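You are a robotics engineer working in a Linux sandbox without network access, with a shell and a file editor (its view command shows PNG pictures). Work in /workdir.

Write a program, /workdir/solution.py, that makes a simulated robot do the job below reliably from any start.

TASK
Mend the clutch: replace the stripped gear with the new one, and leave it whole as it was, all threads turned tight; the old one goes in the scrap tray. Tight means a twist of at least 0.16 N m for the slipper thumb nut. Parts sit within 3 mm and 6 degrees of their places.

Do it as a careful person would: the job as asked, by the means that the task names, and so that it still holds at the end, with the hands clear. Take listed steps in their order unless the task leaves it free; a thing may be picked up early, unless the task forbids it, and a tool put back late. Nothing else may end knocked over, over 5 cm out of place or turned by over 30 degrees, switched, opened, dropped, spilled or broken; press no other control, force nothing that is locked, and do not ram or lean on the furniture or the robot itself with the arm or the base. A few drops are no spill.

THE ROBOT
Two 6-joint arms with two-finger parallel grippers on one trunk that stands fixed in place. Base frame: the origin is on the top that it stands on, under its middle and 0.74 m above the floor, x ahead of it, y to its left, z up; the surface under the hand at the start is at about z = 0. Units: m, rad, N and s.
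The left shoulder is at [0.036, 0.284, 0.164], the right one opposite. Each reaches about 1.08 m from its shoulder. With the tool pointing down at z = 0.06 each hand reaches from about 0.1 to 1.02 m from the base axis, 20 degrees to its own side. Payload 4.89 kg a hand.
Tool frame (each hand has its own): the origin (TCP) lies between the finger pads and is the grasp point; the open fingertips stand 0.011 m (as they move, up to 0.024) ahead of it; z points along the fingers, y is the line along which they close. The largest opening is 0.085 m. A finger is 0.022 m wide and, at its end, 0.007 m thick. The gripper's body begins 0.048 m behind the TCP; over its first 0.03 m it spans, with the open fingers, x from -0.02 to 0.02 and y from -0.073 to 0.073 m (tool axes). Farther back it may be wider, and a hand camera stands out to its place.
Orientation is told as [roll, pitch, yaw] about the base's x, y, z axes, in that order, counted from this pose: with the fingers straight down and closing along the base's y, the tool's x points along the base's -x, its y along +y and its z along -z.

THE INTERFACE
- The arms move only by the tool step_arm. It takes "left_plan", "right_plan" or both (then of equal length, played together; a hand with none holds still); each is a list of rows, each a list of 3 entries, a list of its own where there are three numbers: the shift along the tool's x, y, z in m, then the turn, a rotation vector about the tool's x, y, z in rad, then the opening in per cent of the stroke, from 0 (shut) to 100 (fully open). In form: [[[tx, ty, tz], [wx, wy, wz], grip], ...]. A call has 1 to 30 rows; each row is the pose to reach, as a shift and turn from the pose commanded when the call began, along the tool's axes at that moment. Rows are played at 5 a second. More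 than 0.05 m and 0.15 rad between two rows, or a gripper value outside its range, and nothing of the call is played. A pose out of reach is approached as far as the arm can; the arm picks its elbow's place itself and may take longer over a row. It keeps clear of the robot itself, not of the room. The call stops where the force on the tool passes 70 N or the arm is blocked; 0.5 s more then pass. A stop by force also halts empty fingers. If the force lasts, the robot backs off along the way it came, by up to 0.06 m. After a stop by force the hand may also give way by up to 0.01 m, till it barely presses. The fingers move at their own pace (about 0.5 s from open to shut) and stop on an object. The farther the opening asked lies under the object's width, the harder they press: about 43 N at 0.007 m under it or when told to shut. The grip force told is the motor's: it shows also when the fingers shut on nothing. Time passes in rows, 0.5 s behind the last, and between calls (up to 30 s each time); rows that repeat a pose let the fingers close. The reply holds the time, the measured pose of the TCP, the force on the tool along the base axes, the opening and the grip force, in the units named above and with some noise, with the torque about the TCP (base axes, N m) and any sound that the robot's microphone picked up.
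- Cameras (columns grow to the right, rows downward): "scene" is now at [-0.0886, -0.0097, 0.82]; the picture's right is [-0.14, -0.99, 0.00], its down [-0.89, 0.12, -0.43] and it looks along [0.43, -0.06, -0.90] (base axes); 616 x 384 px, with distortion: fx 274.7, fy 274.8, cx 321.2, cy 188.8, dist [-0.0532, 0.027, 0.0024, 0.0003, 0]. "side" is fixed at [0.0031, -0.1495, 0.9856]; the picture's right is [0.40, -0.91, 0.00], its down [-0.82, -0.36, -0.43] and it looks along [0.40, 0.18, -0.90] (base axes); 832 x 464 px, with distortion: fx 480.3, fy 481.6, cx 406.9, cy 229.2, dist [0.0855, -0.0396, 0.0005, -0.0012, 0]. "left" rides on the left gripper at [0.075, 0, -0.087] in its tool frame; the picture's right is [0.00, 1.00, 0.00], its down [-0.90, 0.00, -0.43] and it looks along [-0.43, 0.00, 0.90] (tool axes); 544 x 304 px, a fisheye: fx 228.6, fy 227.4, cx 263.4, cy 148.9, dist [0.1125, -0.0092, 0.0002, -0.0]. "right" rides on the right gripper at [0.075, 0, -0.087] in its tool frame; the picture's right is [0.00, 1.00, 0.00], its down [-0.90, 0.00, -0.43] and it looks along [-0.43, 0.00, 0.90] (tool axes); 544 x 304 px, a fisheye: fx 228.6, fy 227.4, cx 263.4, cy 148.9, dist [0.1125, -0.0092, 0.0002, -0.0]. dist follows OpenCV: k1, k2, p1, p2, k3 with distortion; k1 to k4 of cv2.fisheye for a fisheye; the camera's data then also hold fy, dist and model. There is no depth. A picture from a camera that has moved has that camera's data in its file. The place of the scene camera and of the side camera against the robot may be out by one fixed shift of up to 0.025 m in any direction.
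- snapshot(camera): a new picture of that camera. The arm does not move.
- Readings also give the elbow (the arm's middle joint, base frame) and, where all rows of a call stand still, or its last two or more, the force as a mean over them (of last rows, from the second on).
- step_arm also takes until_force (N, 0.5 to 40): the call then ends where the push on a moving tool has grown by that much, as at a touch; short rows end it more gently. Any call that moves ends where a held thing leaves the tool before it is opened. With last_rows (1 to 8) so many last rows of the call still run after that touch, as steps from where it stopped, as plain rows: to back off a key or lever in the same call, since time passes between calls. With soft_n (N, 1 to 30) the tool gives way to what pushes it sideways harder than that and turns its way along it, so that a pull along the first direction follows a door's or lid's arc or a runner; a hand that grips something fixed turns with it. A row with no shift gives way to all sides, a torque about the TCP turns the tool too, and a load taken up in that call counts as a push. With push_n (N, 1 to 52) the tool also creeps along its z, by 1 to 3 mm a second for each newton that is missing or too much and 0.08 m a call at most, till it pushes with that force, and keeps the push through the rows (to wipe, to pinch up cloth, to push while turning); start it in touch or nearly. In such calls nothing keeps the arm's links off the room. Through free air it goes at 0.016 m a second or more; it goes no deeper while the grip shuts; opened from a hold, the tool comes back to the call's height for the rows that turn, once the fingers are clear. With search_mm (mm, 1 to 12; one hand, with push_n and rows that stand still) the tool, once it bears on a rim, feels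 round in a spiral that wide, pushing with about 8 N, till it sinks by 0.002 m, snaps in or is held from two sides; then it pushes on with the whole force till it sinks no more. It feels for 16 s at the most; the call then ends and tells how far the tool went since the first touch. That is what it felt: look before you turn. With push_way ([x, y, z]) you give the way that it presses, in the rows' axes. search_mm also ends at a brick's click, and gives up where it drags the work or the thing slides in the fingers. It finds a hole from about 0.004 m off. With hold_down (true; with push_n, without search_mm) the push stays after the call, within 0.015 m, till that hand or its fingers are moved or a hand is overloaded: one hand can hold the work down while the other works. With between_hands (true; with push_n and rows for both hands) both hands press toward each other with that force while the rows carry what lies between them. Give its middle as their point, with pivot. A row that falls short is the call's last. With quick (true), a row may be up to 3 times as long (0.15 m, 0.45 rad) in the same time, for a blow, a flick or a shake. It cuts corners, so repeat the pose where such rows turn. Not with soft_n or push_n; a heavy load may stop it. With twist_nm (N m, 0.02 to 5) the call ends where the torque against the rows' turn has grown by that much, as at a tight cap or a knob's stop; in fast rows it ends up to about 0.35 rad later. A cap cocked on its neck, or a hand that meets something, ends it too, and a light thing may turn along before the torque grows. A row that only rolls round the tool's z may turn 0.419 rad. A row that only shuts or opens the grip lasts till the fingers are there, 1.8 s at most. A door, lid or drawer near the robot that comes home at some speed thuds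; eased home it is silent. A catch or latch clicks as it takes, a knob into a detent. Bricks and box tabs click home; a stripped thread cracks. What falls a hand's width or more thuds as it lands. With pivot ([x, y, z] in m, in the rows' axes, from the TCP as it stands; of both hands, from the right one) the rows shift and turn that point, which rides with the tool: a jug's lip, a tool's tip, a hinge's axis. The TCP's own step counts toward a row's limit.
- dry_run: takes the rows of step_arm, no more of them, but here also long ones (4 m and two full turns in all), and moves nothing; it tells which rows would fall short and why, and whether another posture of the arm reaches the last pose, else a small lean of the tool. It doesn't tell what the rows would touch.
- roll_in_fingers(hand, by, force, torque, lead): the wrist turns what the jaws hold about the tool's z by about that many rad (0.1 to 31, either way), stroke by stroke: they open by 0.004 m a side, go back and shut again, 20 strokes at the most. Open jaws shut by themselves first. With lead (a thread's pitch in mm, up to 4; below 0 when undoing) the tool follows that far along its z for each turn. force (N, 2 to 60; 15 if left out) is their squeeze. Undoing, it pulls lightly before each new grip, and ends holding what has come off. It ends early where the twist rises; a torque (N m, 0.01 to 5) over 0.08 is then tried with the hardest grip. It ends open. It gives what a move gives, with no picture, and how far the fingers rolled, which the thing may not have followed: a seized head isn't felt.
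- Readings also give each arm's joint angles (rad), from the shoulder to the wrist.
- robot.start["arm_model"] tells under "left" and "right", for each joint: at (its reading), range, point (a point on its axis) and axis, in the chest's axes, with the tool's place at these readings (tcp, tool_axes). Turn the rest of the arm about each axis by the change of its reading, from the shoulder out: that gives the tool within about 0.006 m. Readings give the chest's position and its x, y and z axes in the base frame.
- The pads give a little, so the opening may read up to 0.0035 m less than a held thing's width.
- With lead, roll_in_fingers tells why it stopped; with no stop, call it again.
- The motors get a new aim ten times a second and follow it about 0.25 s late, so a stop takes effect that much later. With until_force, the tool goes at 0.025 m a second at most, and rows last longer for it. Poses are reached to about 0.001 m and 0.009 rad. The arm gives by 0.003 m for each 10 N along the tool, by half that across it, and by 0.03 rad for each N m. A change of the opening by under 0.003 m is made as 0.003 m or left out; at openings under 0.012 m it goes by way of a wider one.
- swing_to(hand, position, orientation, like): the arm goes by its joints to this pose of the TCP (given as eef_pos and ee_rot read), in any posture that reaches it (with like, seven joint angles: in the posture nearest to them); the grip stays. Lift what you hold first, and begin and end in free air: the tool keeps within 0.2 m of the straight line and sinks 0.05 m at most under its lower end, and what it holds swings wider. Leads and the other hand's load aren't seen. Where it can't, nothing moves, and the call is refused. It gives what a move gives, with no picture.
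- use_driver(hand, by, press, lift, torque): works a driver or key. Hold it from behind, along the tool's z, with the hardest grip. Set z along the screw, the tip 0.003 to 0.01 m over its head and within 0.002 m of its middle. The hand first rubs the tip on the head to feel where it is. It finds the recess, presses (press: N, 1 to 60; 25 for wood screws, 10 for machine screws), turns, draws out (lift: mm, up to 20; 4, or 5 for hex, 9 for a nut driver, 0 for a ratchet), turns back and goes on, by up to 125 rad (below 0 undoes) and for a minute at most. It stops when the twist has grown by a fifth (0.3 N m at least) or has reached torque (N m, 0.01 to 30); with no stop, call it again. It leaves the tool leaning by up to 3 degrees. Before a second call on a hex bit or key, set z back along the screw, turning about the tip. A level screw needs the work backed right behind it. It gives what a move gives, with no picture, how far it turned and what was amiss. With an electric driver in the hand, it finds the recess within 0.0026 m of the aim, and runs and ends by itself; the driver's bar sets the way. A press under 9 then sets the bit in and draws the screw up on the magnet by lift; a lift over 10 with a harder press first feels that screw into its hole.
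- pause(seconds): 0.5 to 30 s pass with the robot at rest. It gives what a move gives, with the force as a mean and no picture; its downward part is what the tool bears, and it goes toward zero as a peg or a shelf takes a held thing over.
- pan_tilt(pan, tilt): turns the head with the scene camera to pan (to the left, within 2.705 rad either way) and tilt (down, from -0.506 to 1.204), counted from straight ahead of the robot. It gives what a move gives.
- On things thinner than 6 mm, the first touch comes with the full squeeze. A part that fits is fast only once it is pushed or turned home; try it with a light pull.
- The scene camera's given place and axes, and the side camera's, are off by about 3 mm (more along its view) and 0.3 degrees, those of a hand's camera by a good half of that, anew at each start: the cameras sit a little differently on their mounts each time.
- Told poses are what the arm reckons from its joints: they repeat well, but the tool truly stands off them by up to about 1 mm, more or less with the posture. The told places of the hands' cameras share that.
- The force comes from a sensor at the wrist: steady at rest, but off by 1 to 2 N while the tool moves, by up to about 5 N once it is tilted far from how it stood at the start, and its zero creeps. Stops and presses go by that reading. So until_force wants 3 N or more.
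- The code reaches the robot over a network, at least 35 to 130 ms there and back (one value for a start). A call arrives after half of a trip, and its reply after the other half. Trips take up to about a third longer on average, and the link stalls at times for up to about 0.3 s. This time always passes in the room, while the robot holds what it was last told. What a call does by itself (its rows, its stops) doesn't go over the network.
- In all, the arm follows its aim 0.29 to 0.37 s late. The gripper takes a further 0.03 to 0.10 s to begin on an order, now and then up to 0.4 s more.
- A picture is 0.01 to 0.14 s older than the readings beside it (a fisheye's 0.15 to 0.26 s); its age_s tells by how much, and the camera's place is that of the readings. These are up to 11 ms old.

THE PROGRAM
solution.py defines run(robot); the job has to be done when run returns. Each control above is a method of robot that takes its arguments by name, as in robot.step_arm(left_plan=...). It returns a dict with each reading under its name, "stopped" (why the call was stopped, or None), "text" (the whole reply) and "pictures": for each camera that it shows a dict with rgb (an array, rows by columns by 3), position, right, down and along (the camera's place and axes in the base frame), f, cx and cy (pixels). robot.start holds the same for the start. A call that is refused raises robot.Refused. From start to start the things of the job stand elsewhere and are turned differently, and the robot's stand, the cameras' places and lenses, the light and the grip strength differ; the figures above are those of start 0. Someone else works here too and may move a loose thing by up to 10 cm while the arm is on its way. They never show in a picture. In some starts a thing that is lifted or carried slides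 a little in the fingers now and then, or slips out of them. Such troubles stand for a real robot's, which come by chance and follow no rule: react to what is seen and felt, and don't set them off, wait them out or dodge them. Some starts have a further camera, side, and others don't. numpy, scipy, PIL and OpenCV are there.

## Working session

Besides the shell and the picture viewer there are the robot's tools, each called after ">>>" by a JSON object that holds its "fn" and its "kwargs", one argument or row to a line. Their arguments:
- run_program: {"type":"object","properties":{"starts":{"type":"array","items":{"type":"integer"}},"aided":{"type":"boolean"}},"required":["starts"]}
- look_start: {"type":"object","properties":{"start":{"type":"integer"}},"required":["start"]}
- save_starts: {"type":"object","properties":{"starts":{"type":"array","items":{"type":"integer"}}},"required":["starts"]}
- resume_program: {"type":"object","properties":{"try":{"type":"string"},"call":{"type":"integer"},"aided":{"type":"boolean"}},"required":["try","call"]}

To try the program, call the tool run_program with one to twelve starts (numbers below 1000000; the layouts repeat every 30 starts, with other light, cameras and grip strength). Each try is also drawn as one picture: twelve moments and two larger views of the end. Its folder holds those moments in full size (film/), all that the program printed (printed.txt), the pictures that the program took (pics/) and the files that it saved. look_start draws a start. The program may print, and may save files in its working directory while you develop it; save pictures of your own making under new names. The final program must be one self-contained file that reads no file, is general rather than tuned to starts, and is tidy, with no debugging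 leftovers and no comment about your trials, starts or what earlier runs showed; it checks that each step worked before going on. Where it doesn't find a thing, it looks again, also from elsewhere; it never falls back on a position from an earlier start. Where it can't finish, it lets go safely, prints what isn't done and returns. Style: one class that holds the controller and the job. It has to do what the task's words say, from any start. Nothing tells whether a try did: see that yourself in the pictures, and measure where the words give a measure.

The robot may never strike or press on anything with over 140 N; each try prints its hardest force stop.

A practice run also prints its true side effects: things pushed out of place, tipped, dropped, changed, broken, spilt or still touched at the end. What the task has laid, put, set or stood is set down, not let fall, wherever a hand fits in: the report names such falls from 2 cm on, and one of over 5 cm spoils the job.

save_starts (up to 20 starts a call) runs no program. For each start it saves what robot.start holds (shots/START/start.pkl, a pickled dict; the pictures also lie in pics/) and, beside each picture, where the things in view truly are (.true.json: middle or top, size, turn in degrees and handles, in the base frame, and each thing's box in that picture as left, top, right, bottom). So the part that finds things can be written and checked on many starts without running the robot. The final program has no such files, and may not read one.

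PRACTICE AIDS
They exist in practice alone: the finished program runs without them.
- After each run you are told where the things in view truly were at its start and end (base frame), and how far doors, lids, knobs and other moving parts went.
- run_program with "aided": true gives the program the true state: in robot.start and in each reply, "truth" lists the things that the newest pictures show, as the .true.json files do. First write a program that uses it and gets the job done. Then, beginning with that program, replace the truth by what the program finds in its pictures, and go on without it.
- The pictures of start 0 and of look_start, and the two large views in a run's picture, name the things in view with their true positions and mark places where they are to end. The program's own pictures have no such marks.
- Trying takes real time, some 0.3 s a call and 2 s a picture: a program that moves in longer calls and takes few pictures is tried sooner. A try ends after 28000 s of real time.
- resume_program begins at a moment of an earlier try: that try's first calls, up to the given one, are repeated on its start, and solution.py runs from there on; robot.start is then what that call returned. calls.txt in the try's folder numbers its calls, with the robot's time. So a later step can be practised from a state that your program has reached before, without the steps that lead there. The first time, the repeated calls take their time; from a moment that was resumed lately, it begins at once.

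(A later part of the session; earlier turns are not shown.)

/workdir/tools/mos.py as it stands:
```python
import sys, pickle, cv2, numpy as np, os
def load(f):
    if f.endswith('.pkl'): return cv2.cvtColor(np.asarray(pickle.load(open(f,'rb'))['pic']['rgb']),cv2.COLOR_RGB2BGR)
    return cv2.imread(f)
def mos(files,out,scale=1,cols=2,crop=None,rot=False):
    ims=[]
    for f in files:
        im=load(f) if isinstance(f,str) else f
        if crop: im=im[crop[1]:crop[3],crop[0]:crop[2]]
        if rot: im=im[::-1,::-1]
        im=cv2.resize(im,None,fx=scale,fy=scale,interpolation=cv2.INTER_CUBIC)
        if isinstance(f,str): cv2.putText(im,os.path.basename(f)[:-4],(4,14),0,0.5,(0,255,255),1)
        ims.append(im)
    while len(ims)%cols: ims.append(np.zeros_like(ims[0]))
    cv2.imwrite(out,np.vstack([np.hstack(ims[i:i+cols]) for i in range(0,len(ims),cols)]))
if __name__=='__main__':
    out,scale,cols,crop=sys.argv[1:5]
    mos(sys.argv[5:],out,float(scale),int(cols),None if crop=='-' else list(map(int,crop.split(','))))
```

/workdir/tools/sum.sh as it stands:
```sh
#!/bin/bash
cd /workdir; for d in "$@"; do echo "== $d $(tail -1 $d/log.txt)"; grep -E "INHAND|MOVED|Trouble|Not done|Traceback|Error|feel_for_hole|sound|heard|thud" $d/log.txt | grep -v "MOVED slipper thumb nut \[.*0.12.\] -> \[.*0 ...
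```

```bash
cd /workdir; tools/sum.sh runs/017*; head -30 runs/017_start17/log.txt | cut -c1-250; head -8 runs/017_start25/log.txt | cut -c1-250; grep -B6 -A12 "slipped out" runs/017_start28/log.txt | cut -c1-300;  tail -28 runs/017_start40/log.txt | head -22| cut -c1-200; python3 tools/mos.py view/a.png 1 3 - $(ls runs/017_start25/*.pkl | head -6 | tail -5) $(ls runs/017_start17/*.pkl | head -2 | tail -1) $(ls runs/017_start17/*.pkl | tail -3)
```

```text
== runs/017_start17 CLOCK 173.2 calls 127
Trouble: the clutch is nowhere to be seen.
Trouble: the clutch is nowhere to be seen.
Trouble: a place is out of reach.
Trouble: the nut does not show on the shaft.
Trouble: a place is out of reach.
Trouble: the nut does not show on the shaft.
Not done: find the clutch, take off the thumb nut, take off the coil, take off the pressure plate, scrap the stripped gear, put on the new gear, put on the pressure plate, put on the coil, s
== runs/017_start20 CLOCK 723.4 calls 246
== runs/017_start21 CLOCK 702.9 calls 245
    39 INHAND slipper thumb nut [-0.2  0.  20.1  0. ] -> [-0.7 -0.1 19.1  2. ] t 251.5
    197 INHAND slipper coil [-0.   0.  18.8  0. ] -> [ 0.9 -0.4 17.7  2. ] t 489.0
== runs/017_start22 CLOCK 677.5 calls 248
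== runs/017_start23 CLOCK 708.2 calls 246
    41 INHAND slipper thumb nut [-0.1  0.  19.8  0. ] -> [-0.5 -0.1 19.8  2. ] t 252.5
171 feel_for_hole -> None | tcp [0.2403, -0.0001, 0.1144] F [-1.0, -0.7, 1.9] w 0.018
== runs/017_start24 CLOCK 687.0 calls 246
== runs/017_start25 CLOCK 173.5 calls 117
Trouble: the nut does not show on the shaft.
Trouble: a place is out of reach.
Trouble: the nut does not show on the shaft.
Trouble: a place is out of reach.
Trouble: the nut does not show on the shaft.
Trouble: the nut does not show on the shaft.
Not done: find the clutch, take off the thumb nut, take off the coil, take off the pressure plate, scrap the stripped gear, put on the new gear, put on the pressure plate, put on the coil, s
== runs/017_start26 CLOCK 710.5 calls 247
    37 INHAND slipper thumb nut [ 0.8  0.2 21.1  0. ] -> [ 0.2 -0.1 20.8  2. ] t 250.4
== runs/017_start27 CLOCK 689.6 calls 242
    37 INHAND slipper thumb nut [ 0.2  0.1 20.2  0. ] -> [ 0.3 -0.  19.6  2. ] t 241.0
== runs/017_start28 CLOCK 688.1 calls 251
    38 INHAND slipper thumb nut [ 0.7 -0.1 21.   0. ] -> [ 0.2 -0.1 21.4  2. ] t 236.5
    42 INHAND slipper thumb nut [ 0.2 -0.1 21.4  2. ] -> [-0.3 -0.4 18.9  1. ] t 241.0
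    64 step_arm heard: thud | stopped in row 9 (right hand): the held thing left the tool; the commanded pose is now the measured one t 274.9
    64 INHAND slipper coil [ 0.2  0.2 19.1  0. ] -> [127.7  -4.8 164.7  40. ] t 274.9
Trouble: the coil slipped out of the fingers.
    65 MOVED slipper coil [0.455, -0.065, 0.015] -> [0.453, -0.065, 0.014] 14.0 27 t 274.9 hand [0.344, -0.0017, 0.1797]
    66 MOVED slipper coil [0.453, -0.065, 0.014] -> [0.452, -0.075, 0.008] 72.0 0 t 277.5 hand [0.2402, 0.0002, 0.1802]
== runs/017_start29 CLOCK 715.4 calls 247
    37 INHAND slipper thumb nut [ 0.3 -0.5 19.5  0. ] -> [ 0.4 -0.3 19.2  2. ] t 246.8
== runs/017_start40 CLOCK 708.2 calls 244
Trouble: the clutch is nowhere to be seen.
Trouble: the clutch is nowhere to be seen.
Trouble: a place is out of reach.
94 sight view thumb nut [0.24  0.    0.115] 0.0100 -> [] 
94 sight view thumb nut [0.24  0.    0.115] 0.0100 -> [[0.2396 0.     0.115 ]] 
94 sight view thumb nut [0.24  0.    0.115] 0.0100 -> [[0.2398 0.0003 0.115 ]] 
94 sight view thumb nut [0.24  0.    0.115] 0.0100 -> [[ 0.2407 -0.0002  0.115 ]] 
94 sight view thumb nut [0.24  0.    0.115] 0.0100 -> [[ 0.2399 -0.0002  0.115 ]] 
Trouble: the nut does not show on the shaft.
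Trouble: a place is out of reach.
124 sight view thumb nut [0.24  0.    0.115] 0.0100 -> [] 
124 sight view thumb nut [0.24  0.    0.115] 0.0100 -> [[0.2399 0.0004 0.115 ]] 
124 sight view thumb nut [0.24  0.    0.115] 0.0100 -> [[0.2398 0.0001 0.115 ]] 
124 sight view thumb nut [0.24  0.    0.115] 0.0100 -> [[ 0.2408 -0.0001  0.115 ]] 
124 sight view thumb nut [0.24  0.    0.115] 0.0100 -> [[ 0.2399 -0.0003  0.115 ]] 
Trouble: the nut does not show on the shaft.
Not done: find the clutch, take off the thumb nut, take off the coil, take off the pressure plate, scrap the stripped gear, put on the new gear, put on the pressure plate, put on the coil, screw the thumb nut tight.
END new gear [0.214, 0.163, 0.02] -69.0 0
END pressure plate [0.24, 0.0, 0.093] -90.0 0
END slipper coil [0.24, 0.0, 0.107] -90.0 0
END slipper thumb nut [0.24, 0.0, 0.121] -90.0 0
END stripped gear [0.24, 0.0, 0.083] -90.0 0
CLOCK 173.2 calls 127
26 sight view thumb nut [ 0.244 -0.002  0.115] 0.0100 -> [[ 0.2432 -0.0025  0.115 ]] 
26 sight view thumb nut [ 0.244 -0.002  0.115] 0.0100 -> [[ 0.2408 -0.0022  0.115 ]] 
26 sight view thumb nut [ 0.244 -0.002  0.115] 0.0100 -> [] 
26 sight view thumb nut [ 0.244 -0.002  0.115] 0.0100 -> [] 
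26 sight view thumb nut [ 0.244 -0.002  0.115] 0.0100 -> [] 
Trouble: the nut does not show on the shaft.
Trouble: a place is out of reach.
56 sight view thumb nut [ 0.244 -0.002  0.115] 0.0100 -> [[ 0.2432 -0.0025  0.115 ]] 
57 height_on_shaft view coil [0.2402 0.    ] -> 0 
59 lower 0.1260 -> False | tcp [0.2404, 0.0003, 0.1259] F [1.5, 0.0, 0.2] w 0.03
60 seize coil [0.2402 0.     0.099 ] -> None | tcp [0.2404, 0.0004, 0.1257] F [1.3, 0.1, 0.9] w 0.0147 in_hand [0.0004 0.     0.0267] [([0.24, 0.0, 0.107], -90.0, 0)]
61 free_yaws coil [ 0.3442 -0.002   0.    ] -> [2.581  2.8952 2.2669 1.6386] 
    64 step_arm heard: thud | stopped in row 9 (right hand): the held thing left the tool; the commanded pose is now the measured one t 274.9
    64 INHAND slipper coil [ 0.2  0.2 19.1  0. ] -> [127.7  -4.8 164.7  40. ] t 274.9
Trouble: the coil slipped out of the fingers.
    65 MOVED slipper coil [0.455, -0.065, 0.015] -> [0.453, -0.065, 0.014] 14.0 27 t 274.9 hand [0.344, -0.0017, 0.1797]
    66 MOVED slipper coil [0.453, -0.065, 0.014] -> [0.452, -0.075, 0.008] 72.0 0 t 277.5 hand [0.2402, 0.0002, 0.1802]
68 height_on_shaft view coil [0.2402 0.    ] -> None 
72 sight view coil [ 0.3444 -0.0019  0.    ] 0.0200 -> [] 
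76 sight view coil [ 0.3444 -0.0019  0.    ] 0.1352 -> [[ 0.4526 -0.0755  0.    ]] 
80 sight view coil [ 0.4526 -0.0755  0.    ] 0.0200 -> [[ 0.4526 -0.0759  0.    ]] 
80 find coil -> [ 0.4526 -0.0759  0.    ] 
84 height_on_shaft view pressure plate [0.2402 0.    ] -> 0.0004 
86 lower 0.1160 -> False | tcp [0.2401, 0.0001, 0.1159] F [0.2, 0.0, 0.6] w 0.0327
87 seize pressure plate [0.2402 0.     0.087 ] -> None | tcp [0.2401, 0.0001, 0.1159] F [0.1, 0.2, 0.3] w 0.018 in_hand [ 0.0001 -0.      0.0289] [([0.24, 0.0, 0.093], -90.0, 0)]
88 free_yaws pressure plate [ 0.3302 -0.006   0.    ] -> [2.8952 2.581  2.2669 1.6386] 
94 lower 0.0439 5 0.0050 -> False | tcp [0.3299, -0.0056, 0.0441] F [0.5, 0.5, -0.2] w 0.018
209 sight view thumb nut [0.2826 0.063  0.    ] 0.0200 -> [[0.2823 0.0631 0.    ]] 
209 find thumb nut -> [0.2823 0.0631 0.    ] 
209 free_yaws thumb nut [0.2823 0.0631 0.    ] -> [2.5559 2.2418 2.8701 3.1843] 
212 lower 0.0660 6 0.0050 -> False | tcp [0.2826, 0.063, 0.0663] F [-0.6, 0.5, 0.7] w 0.0397
214 sight view thumb nut [0.2823 0.0631 0.    ] 0.0080 -> [[0.282  0.0622 0.    ]] 
216 lower 0.0260 -> False | tcp [0.2823, 0.0628, 0.0261] F [-0.3, 0.2, 0.8] w 0.0397
217 seize thumb nut [0.282  0.0622 0.    ] -> None | tcp [0.2823, 0.0628, 0.0261] F [-0.2, 0.4, 0.6] w 0.0259 in_hand [0.0001 0.     0.0261] [([0.282, 0.062, 0.006], -52.0, 0)]
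223 in-hand fit thumb nut [0.54 0.   0.  ] 0.87
225 lower 0.1431 -> True | tcp [0.1903, 0.1002, 0.1473] F [-0.5, 0.3, 0.8] w 0.0259
228 slip_on 0.1210 -> None  in_hand [0.0001 0.     0.0261] []
232 height_on_shaft view thumb nut [0.1901 0.1006] -> 0.0067 
    234 roll_in_fingers fingers rolled: 18.85 t 599.7
    234 MOVED slipper thumb nut [0.19, 0.1, 0.127] -> [0.19, 0.1, 0.124] -108.0 0 t 599.7 hand [0.19, 0.1003, 0.1444]
234 roll 1 ->  | tcp [0.19, 0.1003, 0.1444] F [-0.4, -0.1, 0.0] w 0.0387
    235 roll_in_fingers fingers rolled: 15.708 t 663.4
    235 MOVED slipper thumb nut [0.19, 0.1, 0.124] -> [0.19, 0.1, 0.121] 68.0 0 t 663.4 hand [0.1904, 0.1003, 0.1421]
235 roll 1 ->  | tcp [0.1904, 0.1003, 0.1421] F [-0.4, -0.2, 0.3] w 0.0387
    236 roll_in_fingers fingers rolled: 3.473 | stopped: the twist at the wrist rose to the torque asked for t 697.5
236 roll 1 -> the twist at the wrist rose to the torque asked for | tcp [0.1902, 0.1004, 0.1417] F [-0.5, -0.3, 0.5] w 0.0387
242 height_on_shaft view thumb nut [0.1901 0.1006] -> 0.0009 
242 screw_on thumb nut -> None  in_hand [0.0001 0.     0.0261] [([0.19, 0.1, 0.121], -112.0, 0)]
The clutch is mended.
```

View /workdir/view/a.png

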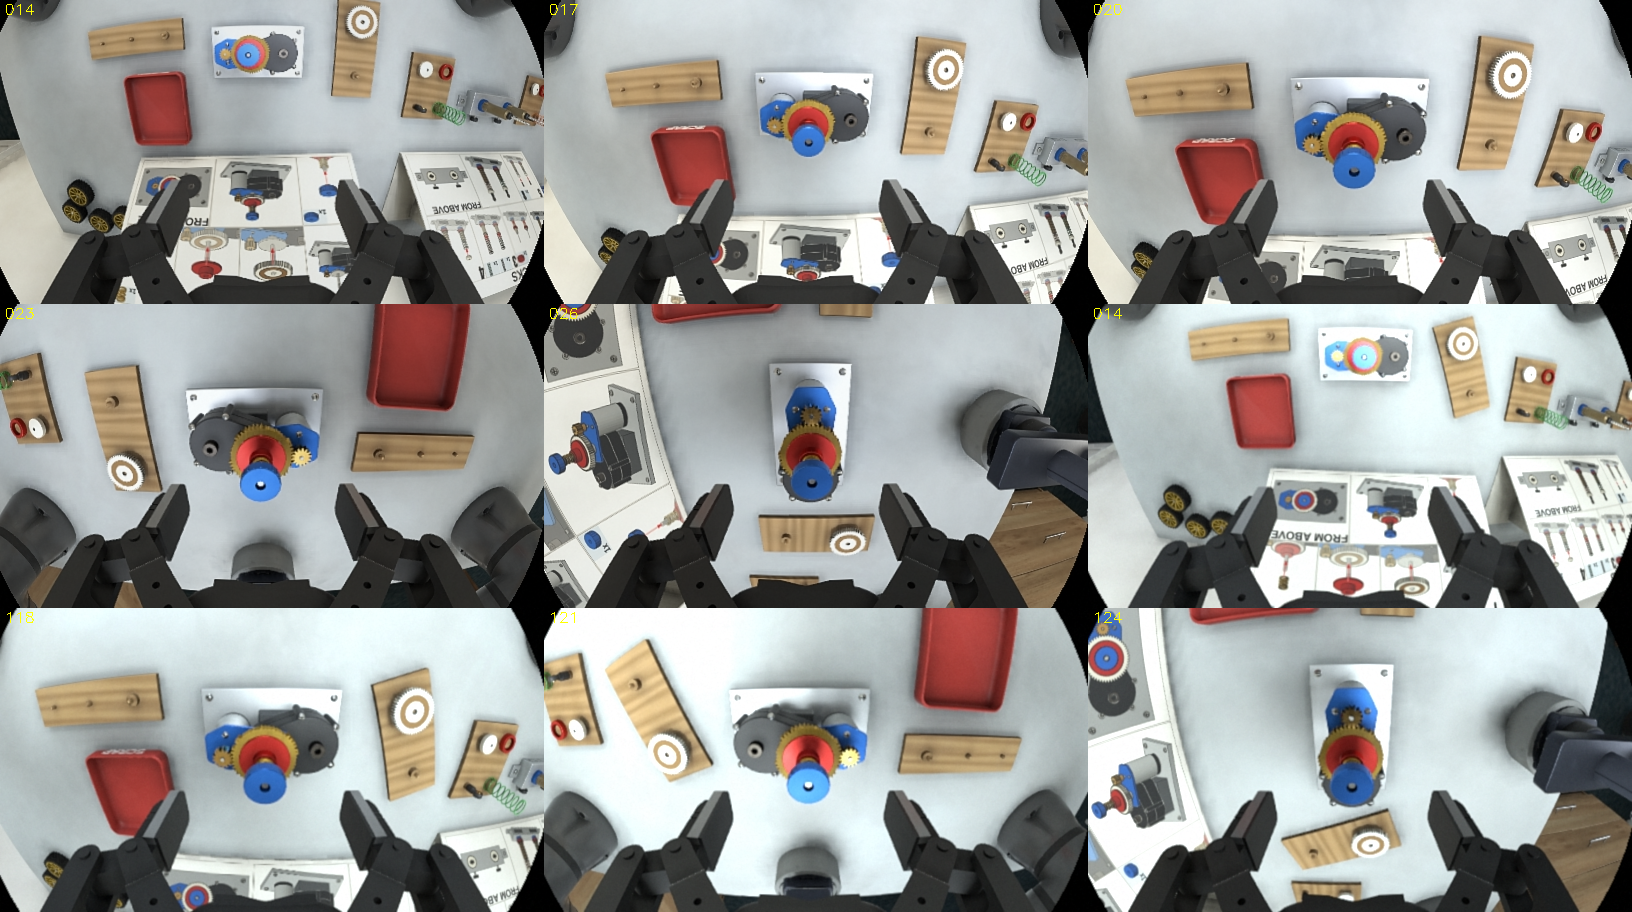

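```bash
cd /workdir && wc -l src/*.py && cat src/vision.py
```

```text
   74 src/dev.py
  471 src/job.py
  260 src/vision.py
  805 total
"""Mend a slipper clutch: swap its stripped gear for the new one and build it up again.

The right hand does the work. Things are found roughly with the scene camera and closely with
the hand camera. A part's position is always that of its foot, the middle of its underside.
Units are m, rad, N and s.
"""
from collections import namedtuple
from types import SimpleNamespace

import cv2
import numpy as np
from scipy import ndimage
from scipy.optimize import least_squares
from scipy.spatial.transform import Rotation

# Colours as (hue, hue tolerance, least saturation), once the picture is balanced on the bench.
BLUE, RED, BRASS, ANY_COLOUR = (217, 22, 0.4), (2, 15, 0.4), (40, 14, 0.42), (0, 181, 0.3)
WHITE = None  # Told by being brighter than its surroundings.

# seat: height of the foot on the shaft. width: what the fingers close on. hold: TCP over the foot.
# zones: rings (from, to, weight) round the axis where the colour is wanted, or is not.
# rims: visible edges (radius, bottom, top, sign), over which the contrast of red, green and blue
# falls outward.
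Part = namedtuple('Part', 'name radius height seat width hold colour zones contrast rims')
LINING = ((0.012, 0.008, 0.008, 1), (0.0188, 0.008, 0.008, -1))
NUT = Part('thumb nut', 0.013, 0.012, 0.115, 0.025, 0.026, BLUE,
           ((0.004, 0.012, 1), (0.019, 0.023, -1)), (-1, 0, 1), ((0.0129, 0.0035, 0.012, 1),))
COIL = Part('coil', 0.0075, 0.016, 0.099, 0.015, 0.027, BRASS,
            ((0.002, 0.0065, 1), (0.014, 0.017, -1)), (0.3, 0.7, -1), ((0.0068, 0.001, 0.015, 1),))
PLATE = Part('pressure plate', 0.0195, 0.012, 0.087, 0.018, 0.029, RED,
             ((0.005, 0.018, 1), (0.023, 0.027, -1)), (1, -1, 0), ((0.0192, 0, 0.003, 1),))
OLD_GEAR = Part('stripped gear', 0.0255, 0.008, 0.079, 0.051, 0.022, BRASS,
                ((0.004, 0.023, 1), (0.03, 0.034, -1)), (0, 1, -1), LINING)
NEW_GEAR = Part('new gear', 0.0255, 0.008, 0.079, 0.051, 0.022, WHITE,
                ((0.005, 0.0105, 0.5), (0.013, 0.018, -1), (0.02, 0.0225, 0.5)), (0, 0.3, 0.7), LINING)

SHAFT_TOP = 0.124
THREAD = 0.006      # How far the nut travels on its thread.
PITCH_MM = 1.0
TIGHT = 0.3         # N m, with a margin over the 0.16 asked for.
PEG_SEAT = 0.016    # Height of the spare gear's foot on its peg.
TRAY_FLOOR = 0.004
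TRAVEL = 0.18       # Height of the TCP at which a held part clears the shaft.
SURVEY = 0.3        # Height of the TCP at which the hand clears everything on the bench.
WIDEST = 0.085
GAP = 0.015         # How much wider than a part the fingers open.
YAW_RANGE = (-1.5, 3.2)
UP = np.array([0.0, 0.0, 1.0])

Pose = namedtuple('Pose', 'tcp yaw axes')


def pose(tcp, yaw):
    """The tool pointing straight down. The yaw is counted on past half a turn."""
    return Pose(np.array(tcp, float), yaw, Rotation.from_euler('z', yaw).as_matrix() * (-1, 1, -1))


def at(place, z):
    return np.array([place[0], place[1], z])


def apart(points, place):
    """Level distance."""
    return np.linalg.norm(points[..., :2] - place[:2], axis=-1)


def make_view(picture):
    """A picture, balanced so that the grey bench is neutral, with its camera's geometry."""
    rgb = np.asarray(picture['rgb'], np.float32)
    some = rgb[::3, ::3].reshape(-1, 3)
    grey = some[(some.max(1) > 50) & (some.max(1) < 250) & (some.min(1) > 0.6 * some.max(1))]
    rgb = rgb / (np.median(grey) * np.median(grey / grey.mean(1, keepdims=True), axis=0))
    return SimpleNamespace(
        rgb=rgb, hsv=cv2.cvtColor(cv2.GaussianBlur(rgb, (3, 3), 0.6), cv2.COLOR_RGB2HSV),
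        eye=np.array(picture['position'], float),
        axes=Rotation.from_matrix([picture['right'], picture['down'], picture['along']]).as_matrix(),
        focal=np.array([picture['f'], picture.get('fy', picture['f'])]),
        middle=np.array([picture['cx'], picture['cy']]),
        dist=list(picture.get('dist', [0] * 5)), fisheye=picture.get('model') == 'fisheye')


def remount(view, mount):
    """The view with its camera shifted and turned a little, in the camera's own axes."""
    return SimpleNamespace(**{**vars(view), 'eye': view.eye + mount[:3] @ view.axes,
                              'axes': Rotation.from_rotvec(mount[3:]).as_matrix() @ view.axes})


def project(view, points):
    """The pixels at which points of the base frame show."""
    x, y, z = np.moveaxis((points - view.eye) @ view.axes.T, -1, 0)
    if view.fisheye:
        r = np.hypot(x, y) + 1e-12
        angle = np.arctan2(r, z)
        scale = angle * np.polyval([*view.dist[3::-1], 1], angle ** 2) / r
        flat = x * scale, y * scale
    else:
        k1, k2, p1, p2, k3 = view.dist
        x, y = x / z, y / z
        rr = x * x + y * y
        scale = np.polyval([k3, k2, k1, 1], rr)
        flat = (x * scale + 2 * p1 * x * y + p2 * (rr + 2 * x * x),
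                y * scale + 2 * p2 * x * y + p1 * (rr + 2 * y * y))
    return np.stack(flat, -1) * view.focal + view.middle


def sample(image, pixels):
    return cv2.remap(image, pixels.astype(np.float32), None, cv2.INTER_CUBIC)


def grid(centre, z, reach, step):
    """A level square of points round a centre."""
    ticks = step * np.arange(-round(reach / step), round(reach / step) + 1)
    return np.concatenate(np.meshgrid(centre[0] + ticks, centre[1] + ticks, [z], indexing='ij'), -1)


def spacing(points):
    return points[1, 0, 0] - points[0, 0, 0]


def tint(view, colour, points):
    """How clearly a grid of points shows in a colour, from 0 to 1."""
    pixels = project(view, points)
    if colour is WHITE:
        light = sample(view.rgb[..., 2], pixels) + 0.1
        return np.clip(0.5 + 4 * (light / ndimage.gaussian_filter(light, 0.005 / spacing(points)) - 1), 0, 1)
    hue, saturation, value = np.moveaxis(view.hsv, -1, 0)
    right_hue = (np.abs((hue - colour[0] + 180) % 360 - 180) < colour[1]) & (value > 0.15)
    return sample(right_hue * np.clip(0.5 + 4 * (saturation - colour[2]), 0, 1), pixels)


def likeness(view, colour, zones, points):
    """For each point of a grid, how well the colour round it matches the zones."""
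    step = spacing(points)
    r = np.linalg.norm(grid((0, 0), 0, max(zone[1] for zone in zones), step), axis=-1)
    rings = [((r >= inner) & (r <= outer), weight) for inner, outer, weight in zones]
    kernel = sum(weight * ring / ring.sum() for ring, weight in rings)
    return cv2.filter2D(tint(view, colour, points), -1, kernel)


def peaks(score, points, least):
    """The points where a score peaks, the best first."""
    smooth = ndimage.gaussian_filter(score.astype(float), 1.5)
    top = (smooth == ndimage.maximum_filter(smooth, 15)) & (score > least)
    return points[top][np.argsort(-score[top])]


def match(view, part, foot, reach):
    """Feet within reach of the given one, and how much each looks like the part's."""
    feet = grid(foot, foot[2], reach + 0.035, 0.001)
    score = likeness(view, part.colour, part.zones, feet + np.mean(part.rims[0][1:3]) * UP)
    return score[35:-35, 35:-35], feet[35:-35, 35:-35]


def trace(view, part, foot, outward, span):
    """Edges within span pixels of the part's rims: rows of rim point, pixel and outward normal."""
    image = view.rgb @ np.float32(part.contrast) / (view.rgb.max(2) + 0.05) ** 0.6
    steps = np.arange(-span - 2, span + 2.01, 0.25)
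    edges = []
    for radius, bottom, top, sign in part.rims:
        wall_shows = outward @ (view.eye - foot) > radius
        rim = radius * outward + np.outer(np.where(wall_shows, bottom, top), UP)
        pixels = project(view, foot + rim)
        tangent = project(view, foot + rim + 1e-4 * np.cross(UP, outward)) - pixels
        normal = tangent[:, ::-1] * (-1, 1) / np.linalg.norm(tangent, axis=1, keepdims=True)
        profile = sign * sample(image, pixels[:, None] + steps[:, None] * normal[:, None])
        fall = -np.gradient(cv2.GaussianBlur(profile, (17, 1), 3), axis=1)
        steepest = 8 + fall[:, 8:-8].argmax(1)
        before, peak, after = (fall[np.arange(len(rim)), steepest + i] for i in (-1, 0, 1))
        shift = steps[steepest] + 0.125 * (after - before) / np.maximum(2 * peak - before - after, 1e-6)
        clear = (peak > 0.004) & (peak >= before) & (peak >= after)
        edges.append(np.c_[rim, pixels + shift[:, None] * normal, normal][clear])
    return np.vstack(edges)


def fit(view, part, foot, ways=np.eye(3)[:2], jaws=None):
    """Shift a foot along the given ways till the rims fit; also tell what share of them does.

    With jaws, the line along which fingers hold the part, only the rims between them count.
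    """
    def misses(shift):
        pixels = project(view, foot + shift @ ways + edges[:, :3])
        return np.sum((pixels - edges[:, 3:5]) * edges[:, 5:], axis=1)

    angles = np.linspace(0, 2 * np.pi, 90, endpoint=False)
    outward = np.c_[np.cos(angles), np.sin(angles), 0 * angles]
    if jaws is not None:
        outward = outward[part.radius * np.abs(outward @ jaws) < part.width / 2 - 0.002]
    for span in (4, 2.5, 1.5):
        edges = trace(view, part, foot, outward, span)
        if len(edges) < 6:
            return foot, 0
        best = least_squares(misses, np.zeros(len(ways)), loss='soft_l1', f_scale=0.3, x_scale=1e-3)
        foot = foot + best.x @ ways
    return foot, np.sum(np.abs(best.fun) < 1) / (len(outward) * len(part.rims))


def sight(view, part, near, reach):
    """The feet at which the view shows the part standing free."""
    fits = [fit(view, part, foot) for foot in peaks(*match(view, part, near, reach), 0.55)[:8]]
    return [foot for foot, share in fits if share > 0.7]


def height_on_shaft(view, part, shaft):
    """How far over its seat the part is on the shaft, or None where it doesn't show there."""
    least = 0.3 if part is COIL else 0.65  # The shaft hides much of the coil.
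    for z in np.arange(part.seat, SHAFT_TOP + 0.003, 0.005):
        foot, share = fit(view, part, at(shaft, z), UP[None])
        if share > least and match(view, part, foot, 0.001)[0].max() > least:
            return max(foot[2] - part.seat, 0)
    return None


def calibrate(views, feet):
    """The nut's foot, the hand camera's mount and the worst miss in pixels, from several views."""
    def misses(p):
        middle = at(p, NUT.seat) + lift
        off = [project(remount(view, p[2:]), middle) - project(view, foot + lift)
               for view, foot in zip(views, feet)]
        return np.r_[np.ravel(off), p[2:5] * 100, p[5:] * 70]

    lift = np.mean(NUT.rims[0][1:3]) * UP
    best = least_squares(misses, np.r_[feet[-1][:2], np.zeros(6)], x_scale=1e-3)
    return best.x[:2], best.x[2:], np.abs(best.fun[:-6]).max()


def find_clutches(view, centre, reach):
    """Places where nut, plate and stripped gear show one over the other, the best first."""
    places = grid(centre, 0, reach, 0.002)
    layers = ((NUT, NUT.height, NUT.zones), (PLATE, 0.004, ((0.012, 0.019, 1), (0.026, 0.032, -1))),
              (OLD_GEAR, 0.006, ((0.02, 0.025, 1), (0.032, 0.038, -1))))
    scores = [likeness(view, part.colour, zones, places + (part.seat + z) * UP) for part, z, zones in layers]
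    return peaks(np.cbrt(np.prod(np.maximum(scores, 0), axis=0)), places, 0.25)


def find_tray(view, centre, reach):
    """The middle of the scrap tray, or None."""
    points = grid(centre, 0.02, reach, 0.002)
    red = np.uint8(tint(view, RED, points) > 0.5)
    for outline in cv2.findContours(red, cv2.RETR_EXTERNAL, cv2.CHAIN_APPROX_SIMPLE)[0]:
        depth = 0.002 * ndimage.distance_transform_edt(cv2.fillPoly(0 * red, [outline], 1))
        if 0.045 < depth.max() < 0.07:
            return points[depth > depth.max() - 0.004].mean(0)[:2]
    return None


def map_heights(view, points):
    """Rough heights of the large colourless things on the bench, rising steeply from their edges."""
    step = spacing(points)
    light = sample(view.hsv[..., 2], project(view, points))
    steep = ndimage.gaussian_gradient_magnitude(np.log(np.maximum(light, 0.05)), 0.003 / step) / step > 8
    coloured = tint(view, ANY_COLOUR, points) > 0.5
    patches, count = ndimage.label(ndimage.binary_opening(~steep & ~coloured, iterations=3))
    index = np.arange(1, count + 1)
    shade = ndimage.mean(light, patches, index) / np.median(light[patches > 0])
    area = np.bincount(patches.ravel())[1:] * step ** 2
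    bench = np.isin(patches, index[(area > 0.003) & (shade > 0.65) & (shade < 1.1)])
    fixed = ~ndimage.binary_dilation(bench | ndimage.binary_fill_holes(coloured), iterations=2)
    fixed = ndimage.binary_fill_holes(ndimage.binary_opening(fixed, iterations=4))
    depth = step * ndimage.distance_transform_edt(fixed)
    return 2 * depth * ndimage.binary_dilation(depth > 0.035, iterations=round(0.06 / step), mask=fixed)
```

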